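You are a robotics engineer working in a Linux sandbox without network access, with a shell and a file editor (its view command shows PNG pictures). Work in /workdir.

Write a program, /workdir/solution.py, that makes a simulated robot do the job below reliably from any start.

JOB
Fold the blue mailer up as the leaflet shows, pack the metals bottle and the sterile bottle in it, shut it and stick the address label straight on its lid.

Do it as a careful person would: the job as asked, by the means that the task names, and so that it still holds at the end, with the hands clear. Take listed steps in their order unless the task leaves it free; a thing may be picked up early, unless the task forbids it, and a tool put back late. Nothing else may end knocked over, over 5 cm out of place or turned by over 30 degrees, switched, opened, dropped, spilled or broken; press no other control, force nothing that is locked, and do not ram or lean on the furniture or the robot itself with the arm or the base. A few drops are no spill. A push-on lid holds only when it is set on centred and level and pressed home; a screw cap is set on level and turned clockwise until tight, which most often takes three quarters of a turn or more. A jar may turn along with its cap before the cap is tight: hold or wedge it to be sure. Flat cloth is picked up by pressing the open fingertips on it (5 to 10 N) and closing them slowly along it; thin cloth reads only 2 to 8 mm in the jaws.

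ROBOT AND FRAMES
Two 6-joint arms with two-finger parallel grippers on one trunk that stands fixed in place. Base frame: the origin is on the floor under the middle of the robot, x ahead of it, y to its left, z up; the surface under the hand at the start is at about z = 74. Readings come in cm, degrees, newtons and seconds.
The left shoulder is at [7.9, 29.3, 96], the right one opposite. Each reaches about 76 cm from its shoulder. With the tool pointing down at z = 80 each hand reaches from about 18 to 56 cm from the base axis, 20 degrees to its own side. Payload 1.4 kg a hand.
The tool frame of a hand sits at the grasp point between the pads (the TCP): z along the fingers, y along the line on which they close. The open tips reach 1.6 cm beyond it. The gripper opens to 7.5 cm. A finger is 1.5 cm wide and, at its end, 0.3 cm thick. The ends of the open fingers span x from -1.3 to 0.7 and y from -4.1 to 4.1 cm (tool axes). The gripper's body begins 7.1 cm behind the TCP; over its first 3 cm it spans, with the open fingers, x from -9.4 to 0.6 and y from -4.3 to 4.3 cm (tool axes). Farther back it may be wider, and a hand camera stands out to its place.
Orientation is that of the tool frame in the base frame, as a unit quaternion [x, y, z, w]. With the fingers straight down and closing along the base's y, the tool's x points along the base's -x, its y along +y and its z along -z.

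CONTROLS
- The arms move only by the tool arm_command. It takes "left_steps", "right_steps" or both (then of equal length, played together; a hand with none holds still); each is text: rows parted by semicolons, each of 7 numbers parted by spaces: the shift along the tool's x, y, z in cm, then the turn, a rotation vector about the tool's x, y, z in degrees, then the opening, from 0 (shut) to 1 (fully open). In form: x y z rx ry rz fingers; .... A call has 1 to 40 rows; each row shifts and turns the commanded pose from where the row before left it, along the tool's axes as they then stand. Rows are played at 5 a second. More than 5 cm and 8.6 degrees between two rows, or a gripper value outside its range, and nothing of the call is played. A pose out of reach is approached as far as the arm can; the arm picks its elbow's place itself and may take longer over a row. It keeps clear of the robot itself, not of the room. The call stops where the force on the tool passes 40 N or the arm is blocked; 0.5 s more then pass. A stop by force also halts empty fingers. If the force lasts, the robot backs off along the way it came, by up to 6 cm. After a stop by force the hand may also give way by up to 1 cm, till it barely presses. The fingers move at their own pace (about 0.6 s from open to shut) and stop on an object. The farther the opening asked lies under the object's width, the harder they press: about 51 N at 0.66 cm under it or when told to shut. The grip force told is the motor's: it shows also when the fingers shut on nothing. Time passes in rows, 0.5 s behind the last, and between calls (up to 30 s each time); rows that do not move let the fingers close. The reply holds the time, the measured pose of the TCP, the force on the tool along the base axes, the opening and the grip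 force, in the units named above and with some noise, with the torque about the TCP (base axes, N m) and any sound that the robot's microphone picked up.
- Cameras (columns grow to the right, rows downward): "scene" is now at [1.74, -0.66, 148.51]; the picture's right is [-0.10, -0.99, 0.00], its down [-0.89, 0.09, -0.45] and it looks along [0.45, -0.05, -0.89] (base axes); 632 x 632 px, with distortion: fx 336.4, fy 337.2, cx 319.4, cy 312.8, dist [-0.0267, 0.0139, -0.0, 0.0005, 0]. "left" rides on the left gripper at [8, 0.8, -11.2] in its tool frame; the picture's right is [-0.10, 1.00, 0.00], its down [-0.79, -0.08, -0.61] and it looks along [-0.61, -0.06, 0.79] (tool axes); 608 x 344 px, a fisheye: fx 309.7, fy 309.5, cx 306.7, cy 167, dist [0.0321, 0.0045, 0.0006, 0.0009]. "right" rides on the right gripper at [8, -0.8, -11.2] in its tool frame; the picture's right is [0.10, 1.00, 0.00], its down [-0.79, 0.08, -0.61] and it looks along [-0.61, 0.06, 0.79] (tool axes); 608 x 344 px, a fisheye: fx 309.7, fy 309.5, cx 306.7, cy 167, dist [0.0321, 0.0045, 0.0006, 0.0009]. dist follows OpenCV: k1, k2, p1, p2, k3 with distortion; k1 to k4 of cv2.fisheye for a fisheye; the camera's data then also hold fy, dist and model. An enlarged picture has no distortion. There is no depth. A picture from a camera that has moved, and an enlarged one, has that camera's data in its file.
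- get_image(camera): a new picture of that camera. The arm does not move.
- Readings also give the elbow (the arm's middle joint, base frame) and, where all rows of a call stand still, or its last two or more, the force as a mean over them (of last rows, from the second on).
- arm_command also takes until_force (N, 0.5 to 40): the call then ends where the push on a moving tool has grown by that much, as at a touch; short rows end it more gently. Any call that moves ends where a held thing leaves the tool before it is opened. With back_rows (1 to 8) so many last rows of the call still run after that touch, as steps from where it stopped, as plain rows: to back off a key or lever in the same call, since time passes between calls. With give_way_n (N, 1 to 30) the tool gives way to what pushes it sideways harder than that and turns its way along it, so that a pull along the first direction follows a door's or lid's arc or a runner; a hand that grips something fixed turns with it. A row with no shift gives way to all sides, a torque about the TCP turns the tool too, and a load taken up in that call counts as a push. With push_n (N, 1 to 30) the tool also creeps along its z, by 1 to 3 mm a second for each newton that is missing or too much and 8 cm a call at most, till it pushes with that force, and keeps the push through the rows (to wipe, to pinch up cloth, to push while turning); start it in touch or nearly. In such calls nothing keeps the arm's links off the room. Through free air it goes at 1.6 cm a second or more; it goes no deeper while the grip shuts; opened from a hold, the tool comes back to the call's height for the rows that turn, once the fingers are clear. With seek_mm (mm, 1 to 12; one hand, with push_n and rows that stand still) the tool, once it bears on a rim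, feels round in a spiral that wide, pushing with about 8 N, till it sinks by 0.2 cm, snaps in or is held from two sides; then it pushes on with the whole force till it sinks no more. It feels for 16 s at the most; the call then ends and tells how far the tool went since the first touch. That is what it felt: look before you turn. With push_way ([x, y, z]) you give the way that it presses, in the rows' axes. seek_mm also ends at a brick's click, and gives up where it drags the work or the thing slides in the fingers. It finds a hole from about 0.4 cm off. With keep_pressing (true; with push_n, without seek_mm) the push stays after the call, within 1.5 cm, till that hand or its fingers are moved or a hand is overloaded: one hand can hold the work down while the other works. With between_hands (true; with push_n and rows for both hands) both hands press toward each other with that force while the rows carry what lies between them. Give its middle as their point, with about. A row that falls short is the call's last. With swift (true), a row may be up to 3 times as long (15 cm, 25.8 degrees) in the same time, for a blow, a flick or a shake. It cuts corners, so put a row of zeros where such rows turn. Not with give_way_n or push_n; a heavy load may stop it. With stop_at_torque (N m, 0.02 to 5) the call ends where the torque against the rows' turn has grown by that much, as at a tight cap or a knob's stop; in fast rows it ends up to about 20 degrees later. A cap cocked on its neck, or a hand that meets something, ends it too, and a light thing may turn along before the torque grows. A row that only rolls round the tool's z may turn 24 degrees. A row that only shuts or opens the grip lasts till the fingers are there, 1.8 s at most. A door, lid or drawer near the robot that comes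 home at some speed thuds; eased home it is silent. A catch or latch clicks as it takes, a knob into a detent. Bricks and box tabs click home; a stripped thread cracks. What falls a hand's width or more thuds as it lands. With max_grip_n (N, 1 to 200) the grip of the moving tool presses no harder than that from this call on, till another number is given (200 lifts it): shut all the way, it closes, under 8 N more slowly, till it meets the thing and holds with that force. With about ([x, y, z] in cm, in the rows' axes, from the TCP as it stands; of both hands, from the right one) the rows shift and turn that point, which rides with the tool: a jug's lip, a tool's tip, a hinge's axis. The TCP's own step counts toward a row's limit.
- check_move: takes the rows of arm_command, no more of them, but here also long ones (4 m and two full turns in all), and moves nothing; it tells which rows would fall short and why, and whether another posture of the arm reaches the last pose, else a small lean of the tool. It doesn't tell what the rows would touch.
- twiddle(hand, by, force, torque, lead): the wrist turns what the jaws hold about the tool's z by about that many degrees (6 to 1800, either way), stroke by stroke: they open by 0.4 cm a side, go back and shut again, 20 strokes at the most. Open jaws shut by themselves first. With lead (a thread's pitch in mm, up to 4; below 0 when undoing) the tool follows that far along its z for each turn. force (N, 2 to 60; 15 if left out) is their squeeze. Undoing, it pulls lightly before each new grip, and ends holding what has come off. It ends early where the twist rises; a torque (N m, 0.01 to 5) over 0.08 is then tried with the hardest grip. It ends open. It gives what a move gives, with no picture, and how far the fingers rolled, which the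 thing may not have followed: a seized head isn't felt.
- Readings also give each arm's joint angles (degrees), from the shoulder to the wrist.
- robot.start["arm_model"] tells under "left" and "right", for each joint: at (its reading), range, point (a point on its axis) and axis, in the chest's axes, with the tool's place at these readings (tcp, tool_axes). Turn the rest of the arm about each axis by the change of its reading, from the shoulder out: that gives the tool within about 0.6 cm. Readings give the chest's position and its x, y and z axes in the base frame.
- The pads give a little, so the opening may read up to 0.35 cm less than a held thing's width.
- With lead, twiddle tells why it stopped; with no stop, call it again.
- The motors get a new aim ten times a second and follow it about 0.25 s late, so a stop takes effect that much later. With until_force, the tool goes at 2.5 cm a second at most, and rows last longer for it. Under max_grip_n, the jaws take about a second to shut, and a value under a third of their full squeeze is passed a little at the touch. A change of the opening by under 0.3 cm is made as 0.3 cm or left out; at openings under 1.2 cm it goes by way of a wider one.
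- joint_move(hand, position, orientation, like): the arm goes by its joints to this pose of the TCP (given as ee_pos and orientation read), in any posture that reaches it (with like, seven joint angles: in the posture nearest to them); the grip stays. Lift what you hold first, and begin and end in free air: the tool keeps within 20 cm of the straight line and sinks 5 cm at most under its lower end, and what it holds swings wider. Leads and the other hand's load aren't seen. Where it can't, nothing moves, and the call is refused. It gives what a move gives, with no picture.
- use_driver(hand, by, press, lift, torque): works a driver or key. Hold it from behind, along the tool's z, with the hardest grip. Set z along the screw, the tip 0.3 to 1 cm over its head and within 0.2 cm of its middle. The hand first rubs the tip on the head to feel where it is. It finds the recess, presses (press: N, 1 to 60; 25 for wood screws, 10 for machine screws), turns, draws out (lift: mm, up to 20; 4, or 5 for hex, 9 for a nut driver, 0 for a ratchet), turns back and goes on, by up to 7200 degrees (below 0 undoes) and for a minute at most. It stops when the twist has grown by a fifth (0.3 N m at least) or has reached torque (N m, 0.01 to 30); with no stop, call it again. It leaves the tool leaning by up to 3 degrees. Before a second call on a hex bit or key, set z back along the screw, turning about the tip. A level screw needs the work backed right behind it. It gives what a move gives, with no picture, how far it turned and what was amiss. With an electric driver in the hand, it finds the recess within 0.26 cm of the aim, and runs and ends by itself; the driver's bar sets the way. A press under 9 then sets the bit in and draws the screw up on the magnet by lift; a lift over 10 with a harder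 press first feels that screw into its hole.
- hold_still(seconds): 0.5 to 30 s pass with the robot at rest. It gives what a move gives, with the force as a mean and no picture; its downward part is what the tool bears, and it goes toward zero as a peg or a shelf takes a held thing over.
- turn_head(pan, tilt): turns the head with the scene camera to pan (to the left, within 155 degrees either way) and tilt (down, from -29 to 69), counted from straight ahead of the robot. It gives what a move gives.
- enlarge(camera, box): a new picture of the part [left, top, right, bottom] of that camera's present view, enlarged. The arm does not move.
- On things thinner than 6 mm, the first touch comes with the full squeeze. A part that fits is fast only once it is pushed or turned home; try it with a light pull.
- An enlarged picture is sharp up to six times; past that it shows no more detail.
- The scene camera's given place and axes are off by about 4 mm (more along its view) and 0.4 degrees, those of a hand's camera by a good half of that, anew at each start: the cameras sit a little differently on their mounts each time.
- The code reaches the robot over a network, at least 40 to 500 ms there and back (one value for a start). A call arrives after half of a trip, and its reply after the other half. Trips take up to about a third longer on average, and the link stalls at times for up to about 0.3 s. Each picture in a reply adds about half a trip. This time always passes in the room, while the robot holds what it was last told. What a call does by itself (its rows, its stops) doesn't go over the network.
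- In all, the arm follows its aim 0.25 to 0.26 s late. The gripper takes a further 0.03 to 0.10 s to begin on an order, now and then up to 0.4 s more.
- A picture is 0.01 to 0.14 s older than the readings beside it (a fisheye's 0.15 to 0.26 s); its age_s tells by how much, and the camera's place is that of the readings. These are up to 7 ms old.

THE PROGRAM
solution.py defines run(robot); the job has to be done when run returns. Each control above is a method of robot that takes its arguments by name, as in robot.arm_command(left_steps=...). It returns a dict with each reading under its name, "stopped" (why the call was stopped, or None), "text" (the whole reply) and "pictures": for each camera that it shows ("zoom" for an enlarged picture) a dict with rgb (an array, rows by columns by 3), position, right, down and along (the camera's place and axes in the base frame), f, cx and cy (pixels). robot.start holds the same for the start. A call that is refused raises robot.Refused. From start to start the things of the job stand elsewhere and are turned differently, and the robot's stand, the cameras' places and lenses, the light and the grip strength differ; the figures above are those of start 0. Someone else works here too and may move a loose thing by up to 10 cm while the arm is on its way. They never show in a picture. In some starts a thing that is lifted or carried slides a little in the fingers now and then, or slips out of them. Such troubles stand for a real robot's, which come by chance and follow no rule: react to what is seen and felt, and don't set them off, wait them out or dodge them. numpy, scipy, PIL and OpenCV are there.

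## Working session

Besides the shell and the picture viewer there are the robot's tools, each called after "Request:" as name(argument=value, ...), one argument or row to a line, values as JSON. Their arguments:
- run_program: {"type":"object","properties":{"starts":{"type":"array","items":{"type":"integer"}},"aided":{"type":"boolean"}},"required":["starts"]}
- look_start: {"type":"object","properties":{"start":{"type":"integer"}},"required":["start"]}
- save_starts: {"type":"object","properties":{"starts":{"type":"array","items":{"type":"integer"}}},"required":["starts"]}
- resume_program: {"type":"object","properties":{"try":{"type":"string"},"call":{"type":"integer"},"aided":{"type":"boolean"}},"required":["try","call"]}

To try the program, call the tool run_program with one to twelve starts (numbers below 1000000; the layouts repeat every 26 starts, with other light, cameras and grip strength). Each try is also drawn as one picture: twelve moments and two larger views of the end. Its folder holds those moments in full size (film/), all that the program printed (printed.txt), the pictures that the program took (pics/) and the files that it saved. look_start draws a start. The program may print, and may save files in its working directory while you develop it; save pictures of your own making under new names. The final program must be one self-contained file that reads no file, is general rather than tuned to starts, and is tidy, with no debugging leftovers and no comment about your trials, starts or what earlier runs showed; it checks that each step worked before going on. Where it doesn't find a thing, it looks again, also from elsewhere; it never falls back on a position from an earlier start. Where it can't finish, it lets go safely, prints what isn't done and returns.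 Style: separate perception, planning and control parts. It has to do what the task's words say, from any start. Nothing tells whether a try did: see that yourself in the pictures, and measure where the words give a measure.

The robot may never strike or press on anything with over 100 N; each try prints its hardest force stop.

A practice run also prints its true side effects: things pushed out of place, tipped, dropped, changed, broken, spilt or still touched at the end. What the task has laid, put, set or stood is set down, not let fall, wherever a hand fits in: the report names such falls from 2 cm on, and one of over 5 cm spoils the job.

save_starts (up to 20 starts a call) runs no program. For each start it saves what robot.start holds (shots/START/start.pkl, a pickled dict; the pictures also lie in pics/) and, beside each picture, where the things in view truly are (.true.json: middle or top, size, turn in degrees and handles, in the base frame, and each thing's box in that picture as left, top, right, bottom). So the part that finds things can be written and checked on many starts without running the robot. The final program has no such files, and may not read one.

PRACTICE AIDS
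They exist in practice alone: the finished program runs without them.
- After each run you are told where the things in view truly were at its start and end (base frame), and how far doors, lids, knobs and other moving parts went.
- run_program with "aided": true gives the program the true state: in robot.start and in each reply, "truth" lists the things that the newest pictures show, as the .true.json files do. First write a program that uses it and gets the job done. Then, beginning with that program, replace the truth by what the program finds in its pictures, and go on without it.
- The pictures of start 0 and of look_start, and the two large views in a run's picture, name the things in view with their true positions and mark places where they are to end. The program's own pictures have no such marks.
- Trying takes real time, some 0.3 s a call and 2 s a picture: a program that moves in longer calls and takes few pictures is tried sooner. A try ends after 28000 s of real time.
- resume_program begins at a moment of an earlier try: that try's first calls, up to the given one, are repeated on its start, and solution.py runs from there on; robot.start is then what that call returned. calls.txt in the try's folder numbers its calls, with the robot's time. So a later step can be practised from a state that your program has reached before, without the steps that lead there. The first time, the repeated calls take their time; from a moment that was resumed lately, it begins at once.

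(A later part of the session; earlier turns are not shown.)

```bash
cd /workdir && grep -n "class SideWall" -A 75 p/30_planning.py; grep -n "def on_front_wall" -A 14 p/30_planning.py
```

```text
484:class SideWall:
485-    """Rolls one side wall over its ears and locks it, with the hand of that side.
486-
487-    The other hand holds the mailer by its front wall, and tilts it to let the fingers under the flat flap.
488-    """
489-
490-    TILT = 9
491-
492-    def __init__(self, mailer, hand):
493-        self.mailer, self.hand, self.side = mailer, hand, SIDE[hand]
494-
495-    def _leading(self, keys):
496-        """Each key holds the place (u, v, w) of the finger that leads the flap, the lean, the gap and the push."""
497-        return [by_finger(self.mailer, (self.side * u, v, w), across(self.hand, lean, np.interp(lean, (0, 68), (28, 22))), gap,
498-                          -self.side * X, (-self.side * inward, 0, up)) for u, v, w, lean, gap, inward, up in keys]
499-
500-    def wedge(self):
501-        """Shut fingers go under the flap and push the outer wall up against the ears."""
502-        keys = [(23, 1.4, 0, 0), (17.2, 1.3, 0, 0), (16.2, 1.3, 0.6, 0.4), (15.2, 1.3, 0.8, 0.6), (14.3, 1.5, 1.5, 1.5),
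503-                (13.5, 2, 1.5, 1.5), (12.6, 2.6, 1, 1), (11.6, 3.3, 1.2, 0.7), (10.7, 3.8, 1.4, 0.3)]
504-        return self._leading([(u, 0.5, w, 58, 0, inward, up) for u, w, inward, up in keys])
505-
506-    def roll(self):
507-        """The leading finger bears close to the two top creases and draws away from them, so that both get bent."""
508-        return self._leading([(14, 0.5, 6.9, 56, 4.5, 0, 0), (10.6, 0.3, 6.5, 56, 3, 1, 0), (9.5, 0, 6.6, 56, 3.4, 2, 0),
509-                              (8.5, -0.3, 6.7, 56, 3.8, 3, -1), (7.6, -0.6, 6.3, 56, 4.2, 2, -2), (7, -1, 5.2, 42, 3.9, 2, -3),
510-                              (7, -1, 3.7, 26, 3.35, 1, -3), (7.6, -1, 2.6, 13, 2.45, 1, -3), (8.4, -1, 2, -3, 1.6, 0.5, -3)])
511-
512-    def rocked(self, lean, twist=0.0):
513-        """Shut jaws on the doubled wall. Leaned out they draw the inner wall up; leaned in they draw its tabs down."""
514-        axes = across(self.hand, lean)
515-        aim = self.mailer.aim(np.array([self.side * 9.3, -1.7, 3.3]) + 1.5 * axes[:, 2], axes, 0, -12 * Z)
516-        aim.twist = self.mailer.way(0, self.side * twist, 0)
517-        return aim
518-
519-    def needs(self):
520-        other = OTHER[self.hand]
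521-        return {self.hand: self.wedge()[::3] + self.roll()[::2] + [self.rocked(-18)],
522-                other: [on_front_wall(self.mailer, other, 0, tilt) for tilt in (0, self.TILT)]}
523-
524-
525-def astride_lid(mailer, hand, out, before, gap, push=(0, 0, 0)):
526-    """Jaws that come from the side; the front fingertip is so far out from the wing's crease and before the lid."""
527-    lean = mailer.angles['back'] + mailer.angles['lid'] - 90
528-    place = mailer.on('lid', SIDE[hand] * (8.76 + out), 14.7, before)
529-    axes = rot(X, lean) @ attitude(hand, np.interp(out, (-1, 2), (72, 62)), 0, 90)
530-    return by_finger(mailer, place, axes, gap, -Y, push)
531-
532-
533-def wing_wrap(mailer, hand):
534-    """Aims on which the front finger takes a wing round its crease till the jaws could pinch it to the lid."""
535-    aims = [astride_lid(mailer, hand, 2.4, -behind, 5.5) for behind in (3.4, 2.7, 2, 1.4, 0.7)]
536-    for angle in range(0, 141, 14):
537-        normal = mailer.folded({hand + ' wing': angle}).normal(hand + ' wing')
538-        force = crease_stiffness(hand + ' wing') * (angle - rest_after(angle)) / 2.4
539-        gap = np.interp(angle, (100, 140), (5.5, 2.6))
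540-        aims.append(astride_lid(mailer, hand, 2.4 * cos(angle), 2.4 * sin(angle), gap, force * normal))
541-    return aims
542-
543-
544-def lid_flap_needs(mailer, hand):
545-    """The aims for the two wings, and for the tuck flap if this hand folds it."""
546-    needs = {each: [astride_lid(mailer, each, 8, 3, 6), *wing_wrap(mailer, each)[::5]] for each in HANDS}
547-    return needs | {hand: needs[hand] + TUCK.needs(mailer, hand)[hand]}
548-
549-
550-BACKSTOP_APPROACH = [(8, 3, 3), (0, 1, 1.2), (0, 0, 1)]
551-
552-
553-def backstop(mailer, hand):
554-    """Open jaws flat against the back wall, with the lower fingertip standing on the table."""
555-    return by_finger(mailer, (SIDE[hand] * 3.5, 6.0, 0.25), attitude(hand, 60), 5, -Z)
556-
557-
558-class Shutting:
559-    """One finger leads the tuck flap in behind the front wall; the other follows on the lid and presses it home."""
321:def on_front_wall(mailer, hand, gap=0.0, tilt=0.0):
322-    """Jaws astride the front wall; a tilt lifts the mailer's far end, about the crease on the hand's own side."""
323-    pivot, turn = SIDE[hand] * 9.58 * X, rot(Y, SIDE[hand] * tilt)
324-    return mailer.aim(pivot + turn @ ((SIDE[hand] * 4.5, -5.3, 2.7) - pivot), turn @ attitude(hand, 28, 0, 90), gap)
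325-
326-
327-def towing_hand(chains, path, balls):
328-    """The hand that best takes the mailer along a path by its front wall."""
329-    def ease(hand):
330-        aims = [on_front_wall(pose, hand) for pose in path]
331-        return min(min(room(chains[hand], aim), 6 * clearance(chains[hand], hand, aim, balls)) for aim in aims)
332-    return max(HANDS, key=ease)
333-
334-
335-def sliding_stroke(path):
```

```bash
cd /workdir && sed 's/  */ /g; s/\[ /[/g; s/\. / /g; s/\.\]/]/g' runs/116_start4/log.txt | cut -c1-150 | grep -v "^ [0-9]* [LR]\[" | sed -n 1,140p
```

```text
== 0 finding the things
 look#9 (49.6 -1.4 -63)d[0.5 0.1]+0 ov0.97 
 label#10 exp [36.8 -35.5 280 ] 7.5 seen [36.8 -35.8 284.7] true [36.5, -35.7, 81.5] -75.0 0 on box [24.8 -26.8 7.5] -12
 find#10 label [37 -36 285] d [0.3 -0.1] 0
 find#11 metals [41 32 -50] d [0.5 0.2] 0
 find#12 sterile [61 32 -69] d [0.7 0.3] -1
 done #12 t0 cpu4
== 1 laying the blank square
 slide#12-21 6/6 -> [40 4 -101]
 look#24 (41.1 2.1 -81)d[0.4 0.1]-1 ov0.97 
 slide#24-33 3/3 -> [40 4 -94]
 look#36 (40.3 3.7 -89)d[0.4 0.1]+0 ov0.98 
 done #36 t0 cpu4
== 2 checking the arms against the blank
 look#39 (40.3 3.7 -89)d[0.4 0.1]+0 ov0.97 
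 calibrate#40-68 left 0.56 [-1 -0.9 1.6 -0.6 -3.2 -2 ] [0.5 0.4 -0.3]
 look#70 (39.9 3.7 -89)d[-0 0.1]+0 ov0.97 
 calibrate#70-98 right 0.56 [-1.1 -0.7 1.4 0.8 -3 -1.1] [0.8 -0.2 -0.4]
 look#100 (39.9 3.7 -89)d[-0 0.1]+0 ov0.97 
 done #100 t0 cpu8
== 3 raising the front and back walls
 prise#100-109 left 25
 look#112 (39.8 3.6 -89)d[0.1 0.1]+0 ov0.97 front=5?
 prise#112-121 left 37
 look#123 (40.0 3.7 -89)d[0.1 0.1]+0 ov0.97 front=15?
 prise#123-132 left 36
 look#134 (40.0 3.3 -88)d[0 0.1]-0 ov0.97 LBE=10
 prise#134-143 left 42
 look#145 (40.0 3.0 -88)d[0 0.1]-0 ov0.97 LBE=19
 prise#145-154 left 49
 look#156 (38.7 2.8 -89)d[-0 0.1]-0 ov0.97 back=18?
 push_round#162-180 right back 0.0
 look#184 (38.6 2.9 -89)d[0.1 0.1]+0 ov0.97 back=55? LBE=21(26) RBE=0? RW=21?
 slide#184-192 4/4 -> [44 4 -89]
 look#194 (42.9 3.8 -89)d[0 0.1]-0 ov0.96 
 push_round#205-227 right front 0.1
 look#231 (43.1 3.8 -88)d[0 0.1]+0 ov0.95 front=86?(93) LFE=-4 RFE=-4
 tow#231-238 right -> [40 6 -88]
 look#240 (40.1 5.9 -88)d[-0 0.1]-0 ov0.97 
 push_round#246-260 right back 0.0
 look#264 (40.1 5.9 -88)d[-0 0.1]-0 ov0.96 back=88? lid=0? LBE=-6? LW=0 RBE=-14? RW=16
 done #264 t0 cpu17
== 4 turning the ears in
 tow#264-271 right -> [42 6 -88]
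 look#273 (41.9 5.9 -88)d[0 0.1]+0 ov0.96 
 push_round#279-293 left back ear 0.0
 push_round#293-308 left front ear 0.0
 look#312 (41.9 5.9 -88)d[0 0.1]+0 ov0.96 front=79?(86) back=78? LFE=77 LBE=78?
 push_round#318-332 right back ear 0.0
 push_round#332-346 right front ear 0.0
 look#350 (41.9 5.9 -88)d[-0 0.1]-1 ov0.96 front=77? back=73? RFE=77 RBE=79?(88)
 done #350 t0 cpu6
== 5 rolling the side walls
 carry#350-362 metals left (15, 0, 0, 0) -> [45 52 -90]
 find#367 metals [45 52 -93] d [0.2 -0 ] -4
 STOP 388 stopped in row 7 (left hand): the held thing left the tool; the commanded pose is now the measured one
 lock_side#394-401 left clicks 0
 look#403 (41.8 4.2 -86)d[0 0.1]+0 ov0.96 LO=51
 SOUND 425 heard: click, click
 lock_side#422-428 left clicks 2
 look#430 (41.8 3.0 -87)d[0 0.1]-0 ov0.96 LO=90 LT=81(90) RBE=78(89)
 tow#430-437 right -> [40 14 -87]
 look#440 (39.8 13.8 -87)d[0 0.2]-0 ov0.96 LT=81(90) LI=99(90)
 lock_side#466-473 right clicks 2
 look#475 (41.9 18.1 -96)d[0.1 0.2]+0 ov0.97 LT=80(90) LI=99(90) RO=83 RT=44(90) RI=2(90)
 tow#475-482 right -> [41 16 -96]
 look#484 (43.4 20.3 -89)d[0.1 0.2]-0 ov0.94 LT=74(90) LI=105(90) RT=50(90) RI=24(90)
 RESET 503 left [-0.2 -8.1 -9.3 16.7 1.7 2 ]
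 SOUND 508 heard: click, click
 lock_side#504-511 right clicks 4
 look#514 (43.3 21.3 -89)d[0.1 0.2]-1 ov0.97 LT=74(90) LI=105(90) RO=90 RT=85(30) RI=96(70)
 done #514 t0 cpu16
== 6 folding the wings and the tuck flap
 tow#514-521 left -> [36 8 -89]
 look#524 (36.0 7.9 -88)d[0 0.1]-0 ov0.96 LT=74(90) LI=105(90)
 RESET 540 left [-0.1 5.4 -2.2 3.1 0.4 -0.8]
 push_round#539-550 left tuck 0.0
 look#570 (34.3 7.7 -72)d[0.1 0.1]-0 ov0.90 lid=-8? LO=50(90) LT=45(90) LI=71(90) LW=14 RW=104
 stray 0.06
 tow#570-577 right -> [34 8 -90]
 look#579 (34.2 7.8 -90)d[0.1 0.1]-0 ov0.90 LO=50(90) LT=45(90) LI=71(90)
 stray 0.03
 RESET 596 left [-0.3 6.8 -1.9 3.3 0.3 -1.2]
 push_round#595-605 left tuck 0.0
 look#625 (32.5 7.5 -75)d[0.1 0.1]-0 ov0.90 lid=-8? LO=50(90) LT=45(90) LI=71(90) LW=14 RW=104
 stray 0.06
 tow#625-632 right -> [32 8 -90]
 look#634 (32.5 7.6 -91)d[0 0.2]+0 ov0.90 LO=50(90) LT=45(90) LI=71(90)
 push_round#654-662 left tuck 0.0
 RESET 676 right [1.2 -5 15.3 -15.3 -5.4 6.5]
 look#678 (29.6 7.3 -74)d[0 0.1]+0 ov0.90 lid=-8 LO=50(90) LT=45(90) LI=71(90) LW=14 RW=103
GAVE UP the lid's flaps do not stay in
```

```bash
cd /workdir && sed 's/  */ /g; s/\[ /[/g; s/\. / /g; s/\.\]/]/g' runs/116_start4/log.txt | cut -c1-150 | grep "^ [0-9]* [LR]\[" | awk '($1>=376 && $1<=401) || ($1>=418 && $1<=428) || ($1>=445 && $1<=473) || ($1>=492 && $1<=511)' | sed 's/ LI=[0-9]*? LO=[0-9]*? LT=[0-9]*?//' 
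```

```text
 376 L[-17.5 0.6 1.2]0.0/35 <57 F[-2 2 -4] R[4.6 -5.2 3.1]0.2/51 <28 F[4 -3 12] | [0.8 -0.1] 0 LI=6 LO=10 LT=7
 377 L[-14.7 0.8 1.7]0.0/36 <58 F[-4 2 -3] R[4.7 -5.2 3.1]0.2/52 <28 F[4 -3 12] | [0.8 -0 ] 0 LI=14 LO=15 LT=20
 378 L[-13.8 1.2 2.3]0.0/36 <56 F[-8 2 -2] R[4.7 -5.2 3.1]0.2/51 <28 F[6 -3 14] | [0.9 0.1] -1 LI=10 LO=24 LT=18
 379 L[-11.1 0.5 3.3]0.0/36 <58 F[-2 3 -4] R[4.9 -5.1 3.1]0.2/51 <27 F[4 -1 12] | [1.2 0.1] -2 LI=4 LO=57 LT=7
 380 L[-10.3 0 3.7]0.0/35 <59 F[-3 4 -4] R[4.9 -5.1 3.1]0.2/51 <27 F[4 -1 13] | [1.2 0.1] -2 LI=4 LO=69 LT=7
 381 L[-11.4 0.1 5.2]3.0/0 <56 F[0 2 -3] R[4.9 -5.1 3.1]0.2/51 <27 F[3 -1 12] | [1.2 0.1] -2 LI=4 LO=75 LT=7
 382 L[-10.3 0.1 5.5]3.4/0 <57 F[-2 2 -1] R[4.9 -5.1 3.1]0.2/51 <27 F[4 -2 12] | [1.2 0.1] -2 LI=5 LO=84 LT=8
 383 L[-9.4 -0.5 5.3]3.8/0 <56 F[-2 2 -1] R[4.9 -5.1 3.1]0.2/51 <27 F[4 -2 13] | [1.2 0.1] -2 LI=8 LO=90 LT=13
 384 L[-8.8 -0.3 4.7]4.2/1 <56 F[-2 1 4] R[4.9 -5.1 3.1]0.2/51 <27 F[3 -2 12] | [1.1 0.1] -2 LI=14 LO=91 LT=31
 385 L[-8.6 -0.4 4.4]4.0/1 <43 F[-2 1 2] R[4.9 -5.1 3.1]0.2/51 <27 F[3 -2 13] | [1.1 0.1] -2 LI=18 LO=91 LT=64
 386 L[-8.1 -1 3 ]3.5/1 <27 F[0 1 1] R[4.9 -5.1 3.1]0.2/51 <27 F[3 -2 14] | [1.1 0.1] -2 LI=90 LO=88 LT=46
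 387 L[-7.9 -1 2.7]2.4/1 <16 F[0 -2 4] R[4.8 -5.1 3.1]0.2/51 <27 F[3 -2 13] | [1.1 0.1] -2 LI=104 LO=89 LT=42
 388 L[-8.2 -0.9 2.5]1.6/7 <-1 F[0 -1 4] R[4.8 -4.9 3.3]0.2/51 <28 F[2 -1 2] | [1.1 0.1] -2 LI=116 LO=90 LT=46
 389 L[-8.3 -1 2.4]1.6/5 <-1 F[-0 -3 7] R[4.8 -5.1 3.1]0.2/27 <27 F[5 -2 15] | [1.1 0.1] -2 LI=116 LO=90 LT=47
 390 L[-8.8 -0.9 2.2]0.6/16 <-3 F[-0 -3 7] R[4.8 -5.1 3.1]0.2/26 <27 F[4 -2 14] | [1.1 0.1] -2 LI=121 LO=90 LT=58
 391 L[-8.2 -0.6 2.6]0.5/51 <2 F[3 3 14] R[4.8 -5.1 3.1]0.2/26 <27 F[4 -2 14] | [1.1 0.1] -1 LI=124 LO=90 LT=56
 392 L[-8.2 -0.6 2.6]0.5/51 <3 F[2 1 15] R[5.2 -5.3 2.8]4.5/0 <27 F[1 -1 -2] | [1.2 0.2] -1 LI=123 LO=90 LT=56
 393 L[-8.2 -0.6 2.6]0.5/51 <3 F[2 1 13] R[4.9 -5.3 9.6]4.5/0 <27 F[0 0 -2] | [1.1 0.2] -1 LI=124 LO=90 LT=56
 394 L[-8.3 -0.6 2.6]0.5/51 <3 F[1 1 14] | [1.1 0.2] -1 LI=124 LO=90 LT=56
 395 L[-8.3 -0.6 2.6]0.9/51 <-8 F[-2 -3 18] | [1.1 0.2] -1 LI=112 LO=90 LT=69
 396 L[-8.4 -0.6 2.5]1.2/52 <-13 F[-3 -2 18] | [1.1 0.2] -1 LI=102 LO=90 LT=78
 397 L[-8.5 -0.6 2.5]1.5/51 <-18 F[-2 -1 17] | [1.1 0.3] -1 LI=100 LO=91 LT=81
 398 L[-8.6 -0.6 2.5]1.8/51 <-23 F[-4 -2 16] | [1.1 0.3] -1 LI=96 LO=91 LT=84
 399 L[-8.1 -0.6 2.6]0.6/51 <-3 F[1 2 2] | [1.6 0.6] -1 LI=127 LO=91 LT=53
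 400 L[-8.1 -0.7 2.5]3.5/0 <-3 F[0 -0 -2] | [0.6 0.3] -3 LI=89 LO=87 LT=54
 401 L[-7.9 -4.6 9.4]3.5/0 <-4 F[-1 0 -3] | [1.8 -0.2] 2 LI=71 LO=51 LT=43
 418 L[-9.4 -1.2 2 ]0.6/38 <-4 F[-5 -3 2] R[4.3 -5.4 2.8]0.1/51 <28 F[-1 0 14] | [0.2 -0.4] 0 LI=115 LO=90 LT=65
 419 L[-9 -0.8 2.3]0.6/34 <1 F[1 -1 13] R[4.3 -5.4 2.8]0.1/51 <28 F[-1 1 12] | [0.2 -0.4] 0 LI=118 LO=90 LT=62
 420 L[-9 -0.9 2.3]0.6/34 <1 F[1 1 12] R[4 -5.2 3 ]4.5/0 <28 F[-1 2 -1] | [0.2 -0.4] 0 LI=118 LO=90 LT=62
 421 L[-9 -0.9 2.3]0.6/34 <1 F[1 0 12] R[4.5 -5.5 9.4]4.5/0 <28 F[-0 -0 -2] | [0.2 -0.4] 0 LI=118 LO=90 LT=62
 422 L[-9 -0.9 2.3]0.6/34 <1 F[1 1 13] | [0.2 -0.4] 0 LI=118 LO=90 LT=62
 423 L[-9.1 -0.9 2.3]1.0/51 <-10 F[-4 -1 17] | [0.2 -0.4] 0 LI=101 LO=91 LT=79
 424 L[-9.2 -0.8 2.3]1.3/51 <-15 F[-5 -2 16] | [0.2 -0.4] 0 LI=94 LO=91 LT=87
 425 L[-9.3 -0.9 2.2]1.6/52 <-19 F[-5 -1 16] | [0.2 -0.4] 0 LI=92 LO=91 LT=88
 426 L[-8.3 -0.5 2.4]0.6/40 <-4 F[2 3 1] | [1.3 0.2] -1 LI=99 LO=90 LT=82
 427 L[-8.2 -0.5 2.4]3.6/0 <-4 F[-0 0 -1] | [1.3 -0.1] -1 LI=99 LO=90 LT=81
 428 L[-8 -4.5 9 ]3.6/0 <-4 F[-1 1 -3] | [1.3 -0.1] -1 LI=99 LO=90 LT=81
 445 L[-4.6 -5.5 2.6]0.1/52 <28 F[1 3 0] R[23.1 0.3 6.1]0.0/38 <57 F[-1 1 2] | [0.1 -0.5] 0 LI=99 LO=90 LT=81
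 446 L[-4.6 -5.5 2.6]0.1/51 <28 F[2 2 0] R[23 0.3 1.4]0.0/39 <58 F[1 -2 3] | [0.1 -0.5] 0 LI=99 LO=90 LT=81
 447 L[-5 -5.7 3.4]0.1/51 <37 F[1 2 -2] R[23 0.3 1.4]0.0/39 <58 F[0 -3 3] | [0.1 -0.8] 0 LI=99 LO=90 LT=81
 448 L[-5 -5.6 3.5]0.1/51 <37 F[2 2 -2] R[17.4 0.5 1.2]0.0/39 <58 F[0 -2 3] | [0.1 -0.8] 0 LI=99 LO=90 LT=81
 449 L[-4.6 -5.3 2.8]0.1/51 <28 F[-3 -2 12] R[17.5 0.6 1.1]0.0/39 <58 F[2 -1 3] | [-0.1 -0.5] 1 LI=99 LO=90 LT=81 RI=10 RO=7 RT=10
 450 L[-4.6 -5.3 2.8]0.2/51 <28 F[-3 -3 12] R[14.9 0.7 1.4]0.0/39 <58 F[5 0 -4] | [-0.2 -0.5] 1 LI=99 LO=90 LT=81 RI=10 RO=13 RT=27
 451 L[-4.7 -5.3 2.8]0.2/51 <28 F[-4 -2 15] R[14.6 0.9 1.5]0.0/39 <56 F[9 -2 -2] | [-0.3 -0.4] 2 LI=99 LO=90 LT=81 RI=10 RO=14 RT=28
 452 L[-4.8 -5.3 2.8]0.2/51 <28 F[-3 -4 14] R[13.6 0.9 1.8]0.0/39 <56 F[9 -2 -3] | [-0.4 -0.3] 2 LI=99 LO=90 LT=81 RI=8 RO=23 RT=24
 453 L[-4.9 -5.2 2.8]0.2/51 <28 F[-3 -2 12] R[10.7 0.6 3.8]0.0/39 <59 F[2 -1 -4] | [-0.4 -0.3] 2 LI=99 LO=90 LT=81 RI=-4 RO=71 RT=3
 454 L[-4.9 -5.2 2.8]0.1/51 <27 F[-2 -2 13] R[11.9 0.1 4.2]3.0/0 <54 F[0 4 -4] | [-0.4 -0.3] 2 LI=99 LO=90 LT=81 RI=-4 RO=75 RT=-3
 455 L[-4.9 -5.2 2.8]0.1/51 <27 F[-4 -2 13] R[11.1 -0 4.3]3.4/0 <54 F[5 -2 1] | [-0.4 -0.3] 2 LI=99 LO=90 LT=81 RI=-14 RO=85 RT=-16
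 456 L[-4.9 -5.2 2.8]0.1/51 <27 F[-3 -1 13] R[10.8 -0 4.2]3.6/0 <53 F[9 -2 1] | [-0.4 -0.3] 2 LI=99 LO=90 LT=81 RI=-16 RO=88 RT=-17
 457 L[-5 -5.1 2.8]0.1/51 <27 F[-4 -0 14] R[10.3 0.1 4 ]4.2/0 <53 F[12 -0 4] | [-0.6 -0.3] 3 LI=99 LO=90 LT=81 RI=-20 RO=91 RT=-15
 458 L[-5.4 -5.2 2.8]0.2/51 <26 F[-4 -2 16] R[9.7 0.4 4.5]3.8/0 <42 F[15 -0 5] | [-1.2 -0.2] 4 LI=99 LO=90 LT=80 RI=-19 RO=91 RT=-3
 459 L[-5.9 -5.1 2.7]0.2/51 <25 F[-5 -1 16] R[8.9 0.9 4.8]3.5/0 <27 F[15 -4 13] | [-1.9 0.1] 6 LI=99 LO=90 LT=80 RI=-21 RO=91 RT=16
 460 L[-5.9 -5.1 2.7]0.2/51 <25 F[-5 -0 15] R[8.5 0.9 5.1]2.4/0 <15 F[15 -6 18] | [-2 0.1] 6 LI=99 LO=90 LT=80 RI=-20 RO=91 RT=29
 461 L[-6 -5.1 2.7]0.2/51 <25 F[-3 -0 16] R[8.1 1 5.3]1.5/0 <-1 F[8 -2 18] | [-2 0.1] 6 LI=99 LO=90 LT=80 RI=-6 RO=91 RT=52
 462 L[-6 -5.1 2.7]0.2/51 <25 F[-4 -0 14] R[8.4 -0.1 2.9]0.0/39 <-2 F[5 1 15] | [-2 0.1] 6 LI=99 LO=90 LT=80 RI=-5 RO=91 RT=37
 463 L[-5.9 -5.1 2.7]0.2/51 <25 F[-4 -1 14] R[9.9 -2.2 0.9]0.0/40 <-1 F[-2 1 10] | [-2 0.1] 6 LI=99 LO=90 LT=80 RI=-3 RO=88 RT=35
 464 L[-6.3 -5.3 2.6]4.5/0 <25 F[0 -0 -2] R[9.9 -2.2 0.9]0.0/39 <-1 F[-2 2 8] | [-2 0.1] 5 LI=99 LO=90 LT=80 RI=-3 RO=88 RT=35
 465 L[-5.9 -5.2 9.6]4.5/0 <25 F[-0 0 -4] R[9.9 -2.3 0.9]0.0/39 <-1 F[-3 2 9] | [-2 0.1] 5 LI=99 LO=90 LT=80 RI=-3 RO=88 RT=35
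 466 R[9.8 -2.3 0.9]0.0/39 <-1 F[-2 2 8] | [-2 0.1] 5 LI=99? LO=90? LT=80 RI=-3 RO=88 RT=34
 467 R[9.8 -2.1 1 ]0.0/39 <-13 F[-2 -1 9] | [-4.1 1.2] -2 LI=99? LO=90? LT=80 RI=-4 RO=86 RT=33
 468 R[10.1 -2.2 1 ]0.0/39 <-18 F[-1 -1 9] | [-4.2 1.4] -4 LI=99? LO=90? LT=80 RO=85 RT=45
 469 R[10.8 -2.5 0.9]0.0/39 <-24 F[0 -1 8] | [-3.6 1.9] -8 LI=99? LO=90? LT=80 RI=5 RO=87 RT=50
 470 R[11.1 -2.6 0.9]0.0/39 <-29 F[1 -1 9] | [-3.6 1.9] -8 LI=99? LO=90? LT=80 RI=5 RO=90 RT=71
 471 R[9.5 -1.4 1.5]0.0/39 <-7 F[-5 3 -1] | [-4 2.2] -9 LI=99? LO=90? LT=80 RO=83 RT=44
 472 R[9.7 -1.6 1.3]3.6/0 <-8 F[-0 1 1] | [-4 2.2] -9 LI=99? LO=90? LT=80 RO=83 RT=44
 473 R[8.6 -5.1 8.5]3.6/0 <-7 F[-1 1 -2] | [-4 2.2] -9 LI=99? LO=90? LT=80 RO=83 RT=44
 492 L[-4.4 -5.1 2.7]0.2/51 <28 F[1 -1 14] R[10.2 -0.2 5.4]3.3/0 <57 F[3 -3 2] | [0.2 -0.3] 0 LI=105 LO=90 LT=74 RI=22 RO=76 RT=44
 493 L[-4.4 -5.1 2.7]0.2/51 <28 F[-0 0 14] R[9.2 -0.5 5.1]3.9/1 <57 F[4 -3 2] | [0.2 -0.3] 0 LI=105 LO=90 LT=74 RI=22 RO=88 RT=44
 494 L[-4.4 -5.1 2.7]0.2/51 <28 F[0 -0 13] R[9.1 -0.5 4.2]4.2/0 <56 F[3 -3 3] | [0.2 -0.3] 0 LI=105 LO=90 LT=74 RI=27 RO=84 RT=61
 495 L[-4.4 -5.1 2.7]0.2/51 <28 F[1 0 13] R[8.7 -1.4 3.2]3.8/0 <41 F[1 0 -1] | [0.2 -0.3] 0 LI=105 LO=90 LT=74 RI=42 RO=87 RT=79
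 496 L[-4.4 -5.1 2.7]0.2/50 <28 F[-1 -1 13] R[8.7 -1.4 2.8]3.2/0 <26 F[4 -3 3] | [0.2 -0.3] 0 LI=105 LO=90 LT=74 RI=45 RO=88 RT=89
 497 L[-4.4 -5.1 2.7]0.2/52 <28 F[-0 -1 13] R[8.8 -1.4 2.3]2.4/1 <13 F[5 -3 2] | [0.2 -0.3] 0 LI=105 LO=90 LT=74 RI=60 RO=89 RT=92
 498 L[-4.4 -5.1 2.7]0.2/51 <28 F[1 0 12] R[9 -1.2 1.9]1.5/7 <-2 F[7 -3 1] | [0.2 -0.3] 0 LI=105 LO=90 LT=74 RI=80 RO=90 RT=86
 499 L[-4.4 -5.1 2.7]0.2/52 <28 F[-0 0 12] R[9.4 -1.1 1.9]0.7/37 <-4 F[5 -1 3] | [0.2 -0.3] 0 LI=105 LO=90 LT=74 RI=103 RO=90 RT=78
 500 L[-4.4 -5 2.7]0.2/51 <28 F[1 -0 13] R[9 -0.9 2.4]0.6/34 <1 F[-4 2 12] | [0.2 -0.3] 0 LI=105 LO=90 LT=74 RI=105 RO=90 RT=76
 501 L[-4.4 -5.3 2.5]0.2/50 <28 F[0 -1 1] R[9 -0.9 2.4]0.6/34 <1 F[-3 1 13] | [0.2 -0.3] 0 LI=105 LO=90 LT=74 RI=105 RO=90 RT=76
 502 L[-4.4 -5.1 2.5]4.5/0 <28 F[-0 -1 0] R[9 -0.9 2.4]0.6/35 <1 F[-4 2 13] | [0.2 -0.3] 0 LI=105 LO=90 LT=74 RI=105 RO=90 RT=76
 503 L[-26.2 -8.9 8.6]4.5/0 <22 F[3 -3 0] R[5 -1.8 2.4]0.6/34 <11 F[-3 -1 10] | [-4.5 -1.6] 4 LI=105? LO=90 LT=74? RI=104 RO=90 RT=76
 505 L[-26.1 -8.9 8.6]4.5/0 <22 F[-1 -1 -0] R[6.9 -1.5 2.5]0.7/38 <-2 F[1 -1 14] | [-2.1 -1 ] 0 LI=105? LO=90? LT=74 RI=100 RO=90 RT=80
 506 L[-26.1 -8.9 8.6]4.5/0 <22 F[1 -1 -1] R[6.9 -1.7 2.6]0.7/42 <-4 F[-2 1 15] | [-2.1 -1 ] 0 LI=105? LO=90? LT=74 RI=98 RO=90 RT=82
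 507 L[-26.1 -8.9 8.6]4.5/0 <22 F[0 -1 1] R[6.9 -1.8 2.8]0.8/46 <-6 F[3 -2 15] | [-2 -1] 0 LI=105? LO=90? LT=74 RI=95 RO=90 RT=85
 508 L[-26.1 -8.9 8.6]4.5/0 <22 F[0 -1 -0] R[6.9 -1.6 2.9]0.9/49 <-6 F[-4 1 15] | [-2.2 -0.8] 2 LI=105? LO=90? LT=74 RI=93 RO=90 RT=87
 509 L[-26.1 -8.9 8.6]4.5/0 <22 F[0 -0 -0] R[8.3 -0.9 2.4]0.6/35 <-5 F[6 -5 1] | [-1.1 -0.1] 0 LI=105 LO=90? LT=74? RI=96 RO=90 RT=85
 510 L[-26.1 -8.9 8.6]4.5/0 <22 F[1 -1 0] R[7.9 -0.8 2.6]3.6/0 <-4 F[-7 3 -1] | [-0.8 -0.2] 1 LI=105 LO=90? LT=74? RI=96 RO=90 RT=85
 511 L[-26.1 -8.9 8.6]4.5/0 <22 F[1 -0 -0] R[7.8 -4.9 8.8]3.6/0 <-5 F[-2 1 -2] | [-0.8 -0.2] 1 LI=105? LO=90? LT=74 RI=96 RO=90 RT=85
```

```bash
cd /workdir && cat p/40_control.py
```

```text
# ======================================================================================================
# Control
# ======================================================================================================

class Stopped(Trouble):
    """The robot stopped a move; the hands that moved no longer press."""


class Arm:
    """One arm: where it truly is, where it is aimed, and the commands that take it there.

    The joints are soft and stick, so each is commanded beyond its goal by its dead band, in the way that it
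    moves, and further by the angle that makes the wanted push. The dead band grows with the joint's load.
    """

    BAND_PER_LOAD = np.array([.12, .12, .12, .5, .8, .8])
    TRIM_LIMIT = np.array([1.2, 1.5, 1.5, 5, 5, 3])

    def __init__(self, start, hand):
        self.hand, self.chain, self.errors = hand, Chain(start, hand), Errors()
        self.bands = {1: np.array([.45, .1, .12, .5, .65, .75]), -1: -np.array([.45, .48, .4, .7, .88, .82])}
        self.lessons = {1: np.ones(6), -1: np.ones(6)}
        self.sense, self.travel, self.band, self.trim, self.torque = np.zeros((5, 6))
        self.read(start)
        self.command, self.goal, self.sent = self.q.copy(), self.q.copy(), self.reading
        self.aim = self.actual.but(gap=min(JAW, self.gap))

    def read(self, reply):
        def value(name):
            return reply[f'{self.hand}_{name}']

        self.reading = np.array(value('ee_pos')), Rotation.from_quat(value('orientation')).as_matrix()
        self.q = self.chain.solve(*self.reading, np.array(value('joint angles'))[Chain.USED])[0]
        self.gap, self.grip, self.force = value('opening'), value('finger_force'), np.array(value('wrist_force'))

    def slack(self, q, sense):
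        return self.errors.slack(self.chain.load(q) - self.torque, sense)

    @property
    def actual(self):
        p, r = self.chain.pose(self.q + self.slack(self.q, self.sense))
        return Aim(p + TIP * r[:, 2] + self.errors.base, r, self.gap)

    def believe(self, errors):
        self.errors = errors
        self.aim = self.actual.but(gap=self.aim.gap)
        self.goal = self.q.copy()

    def commands(self, way):
        """The pose to command for each aim of a way."""
        poses, turned_at = [], self.goal if self.trim.any() else self.q
        self.travel = np.zeros(6)
        for aim in way:
            _, axes, jac = self.chain.jacobian(self.goal)
            self.torque = jac.T @ np.r_[aim.push, aim.twist + np.cross(TIP * axes[:, 2], aim.push)] / 100
            slack = self.slack(self.goal, self.sense / 2)
            self.goal = self.chain.solve(aim.tcp - self.errors.base, aim.axes, self.goal + slack)[0] - slack
            step = self.goal - turned_at
            moves = np.abs(step) > 0.06
            sense = np.where(moves, np.sign(step), self.sense)
            self.travel = self.travel * (sense == self.sense) + np.abs(step) * moves
            self.sense, turned_at = sense, np.where(moves, self.goal, turned_at)
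            self.band = (self.bands[1] * (sense > 0) + self.bands[-1] * (sense < 0)
                         + sense * self.BAND_PER_LOAD * np.abs(self.chain.load(self.goal) - self.torque))
            lead = self.band - self.errors.backlash * sense / 2 + self.trim + np.degrees(self.torque / Chain.STIFFNESS)
            command = self.goal + lead / max(1, np.linalg.norm(jac[:3] @ np.radians(lead)) / Chain.MOST_LEAD)
            self.command = np.clip(command, self.chain.limits[:, 0] + 0.3, self.chain.limits[:, 1] - 0.3)
            poses.append((*self.chain.pose(self.command), aim.gap))
        self.aim = way[-1]
        return poses

    def learn_bands(self, q_before):
        """After a move through free air, the lag of each joint that moved is its dead band."""
        moved = (self.travel > 0.8) & (np.abs(self.q - q_before) > 0.5)
        for sense, band in self.bands.items():
            taught = moved & (self.sense == sense)
            self.lessons[sense] = np.minimum(self.lessons[sense] + taught, 8)
            band += np.clip(self.command - self.q - self.band, -0.6, 0.6) * taught / self.lessons[sense]

    def take_up_lag(self, gain=0.8):
        """Adds what the joints lag behind their goal to the commands that follow."""
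        lag = self.goal - self.errors.backlash * self.sense / 2 - self.q
        self.trim = np.clip(self.trim + gain * lag, -self.TRIM_LIMIT, self.TRIM_LIMIT)

    def lost_track(self):
        return np.abs(self.command - self.q - self.band).max() > 3.0

    def way(self, aims, speed, turn, rows):
        """One aim a row from the present aim through the given ones, easing out at the end."""
        way, last = [self.aim], self.aim
        for aim in aims:
            aim = within_reach(self.chain, aim.with_gap(last.gap) if aim.gap is None else aim)
            count = rows or int(np.ceil(max(np.linalg.norm(aim.tcp - last.tcp) / speed,
                                            np.linalg.norm(rotvec_of(last.axes.T @ aim.axes)) / turn,
                                            np.linalg.norm(aim.push - last.push) / 4, 1) - 1e-6))
            way += [last.toward(aim, (i + 1) / count) for i in range(count)]
            last = aim
        before = Aim(way[-2].tip, way[-2].axes, last.gap, last.push, last.twist)
        size = max(np.linalg.norm(last.tcp - before.tcp) / 0.35, np.linalg.norm(rotvec_of(before.axes.T @ last.axes)))
        parts = (.5, .8, .93) if size > 3 else (.6, .88) if size > 1.5 else ()
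        return way[1:-1] + [before.toward(last, part) for part in parts] + [last]


class Body:
    """The robot's two arms and cameras."""

    FULL_GRIP = 200

    def __init__(self, robot):
        self.robot = robot
        self.arms = {hand: Arm(robot.start, hand) for hand in HANDS}
        self.reply = robot.start
        self.head_error = np.zeros(6)
        self.head_picture = None
        self.clicks = 0

    def call(self, control, **arguments):
        self.reply = getattr(self.robot, control)(**arguments)
        self.clicks += sum(line.count('click') for line in self.reply['text'].splitlines() if line.startswith('heard'))
        if 'left_ee_pos' in self.reply:
            for arm in self.arms.values():
                arm.read(self.reply)
        return self.reply

    def turn_head(self, pan, tilt):
        self.call('turn_head', pan=pan, tilt=tilt)
        return self.overview()

    def overview(self):
        self.head_picture = self.call('get_image', camera='scene')['pictures']['scene']
        return View(self.head_picture, self.head_error)

    def zoom(self, centre, half):
        """An enlarged picture of the head camera that shows so many cm to each side of a point."""
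        whole = View(self.head_picture, self.head_error)
        size = np.array(whole.rgb.shape[1::-1])
        side = min(size.min(), int(2 * half * whole.focal[0] / ((centre - whole.pose[0]) @ whole.pose[1][:, 2])))
        corner = np.clip(whole.project(centre) - side / 2, 0, size - side).astype(int)
        reply = self.call('enlarge', camera='scene', box=[*corner.tolist(), *(corner + side).tolist()])
        return View(reply['pictures']['zoom'], self.head_error)

    def hand_view(self, hand):
        """A picture of a hand's camera, placed where the arm's errors say that it truly is."""
        self.call('hold_still', seconds=0.5)
        view, arm = View(self.call('get_image', camera=hand)['pictures'][hand]), self.arms[hand]
        view.pose = Sighting(view, arm).camera(arm.errors)
        return view

    def move(self, aims, speed=2.0, turn=5.0, rows=None, grip=FULL_GRIP, free=False, trimmed=False, holding=False):
        """Takes each hand through its aims; speed and turn are per row."""
        before = {hand: self.arms[hand].q.copy() for hand in aims}
        for hand in aims:
            self.arms[hand].trim *= trimmed
        poses = {hand: self.arms[hand].commands(self.arms[hand].way(way if isinstance(way, list) else [way],
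                                                                    speed, turn, rows))
                 for hand, way in aims.items()}
        self._play(poses, grip, holding)
        if free:
            for hand in aims:
                arm = self.arms[hand]
                if arm.lost_track():
                    self.reset(hand)
                else:
                    arm.learn_bands(before[hand])

    def follow(self, hand, aims, lead=2, **options):
        """Takes a hand along aims against a load, never aiming far ahead of where it has got to.

        Gives the number of the aim that was reached.
        """
        arm, reached, aimed = self.arms[hand], 0, -1
        tips = np.array([aim.tip for aim in aims])
        for _ in range(len(aims) // lead + 6):
            aimed, first = min(max(aimed, reached + lead), len(aims) - 1), max(aimed, reached - 1) + 1
            self.move({hand: aims[min(first, aimed):aimed + 1]}, trimmed=True, **options)
            reached = int(np.linalg.norm(tips - arm.actual.tip, axis=1).argmin())
            if reached == len(aims) - 1:
                break
            if reached > aimed + 2:
                arm.trim *= 0
            else:
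                arm.take_up_lag()
        return reached

    def reset(self, hand):
        """Commands the arm's present pose outright, so that the robot's aim is known again."""
        arm = self.arms[hand]
        pose = arm.reading
        try:
            self.call('joint_move', hand=hand, position=pose[0].tolist(),
                      orientation=Rotation.from_matrix(pose[1]).as_quat().tolist())
        except self.robot.Refused:
            pose = arm.chain.pose(arm.q + arm.band)
        arm.sent, arm.command = pose, arm.chain.solve(*pose, arm.q)[0]
        arm.believe(arm.errors)

    def _in_step(self, poses):
        """The hands' poses as lists of equal length, with steps that are too long divided."""
        rows, last = {hand: [] for hand in poses}, {hand: self.arms[hand].sent for hand in poses}
        for i in range(max(map(len, poses.values()))):
            goal = {hand: way[min(i, len(way) - 1)] for hand, way in poses.items()}
            turn = {hand: rotvec_of(last[hand][1].T @ goal[hand][1]) for hand in poses}
            count = 1 + int(max(max(np.linalg.norm(goal[hand][0] - last[hand][0]) / 4.8,
                                    np.linalg.norm(turn[hand]) / 8.3) for hand in poses))
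            for hand in poses:
                (p, r), (end, _, gap) = last[hand][:2], goal[hand]
                rows[hand] += [(p + (end - p) * k / count, r @ turn_of(turn[hand] * k / count), gap)
                               for k in range(1, count + 1)]
            last = goal
        return rows

    def _play(self, poses, grip, holding):
        """Plays the poses. The robot also stops where mere card slips out of the jaws; from there the move goes on."""
        while any(poses.values()):
            rows, steps = self._in_step(poses), {}
            for hand, way in rows.items():
                arm, text = self.arms[hand], []
                for p, r, gap in way[:40]:
                    at, axes = arm.sent
                    numbers = [*axes.T @ (p - at), *rotvec_of(axes.T @ r), np.clip(gap / JAW, 0, 1)]
                    text.append(' '.join(f'{number:.4f}' for number in numbers))
                    arm.sent = p, r
                steps[hand + '_steps'] = ';'.join(text)
            stopped, played = self.call('arm_command', max_grip_n=grip, **steps)['stopped'], 40
            if stopped and (holding or 'left the tool' not in stopped):
                self._take_stop(rows)
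                raise Stopped(stopped)
            if stopped:
                played = min(int(stopped.split()[3]), len(way) - 1)
                rows |= {hand: [(*arm.sent, arm.aim.gap)] * len(way) for hand, arm in self.arms.items() if hand not in rows}
                for arm in self.arms.values():
                    arm.sent = arm.reading
            poses = {hand: way[played:] for hand, way in rows.items()}

    def _take_stop(self, moved):
        """After a stop both arms are aimed where they are; a hand that held the work down presses again."""
        pushes = {hand: arm.aim.push for hand, arm in self.arms.items() if hand not in moved}
        for arm in self.arms.values():
            arm.sent, arm.command = arm.reading, arm.q.copy()
            arm.believe(arm.errors)
        for hand, push in pushes.items():
            if push.any():
                self.move({hand: self.arms[hand].aim.but(push=push)})
```

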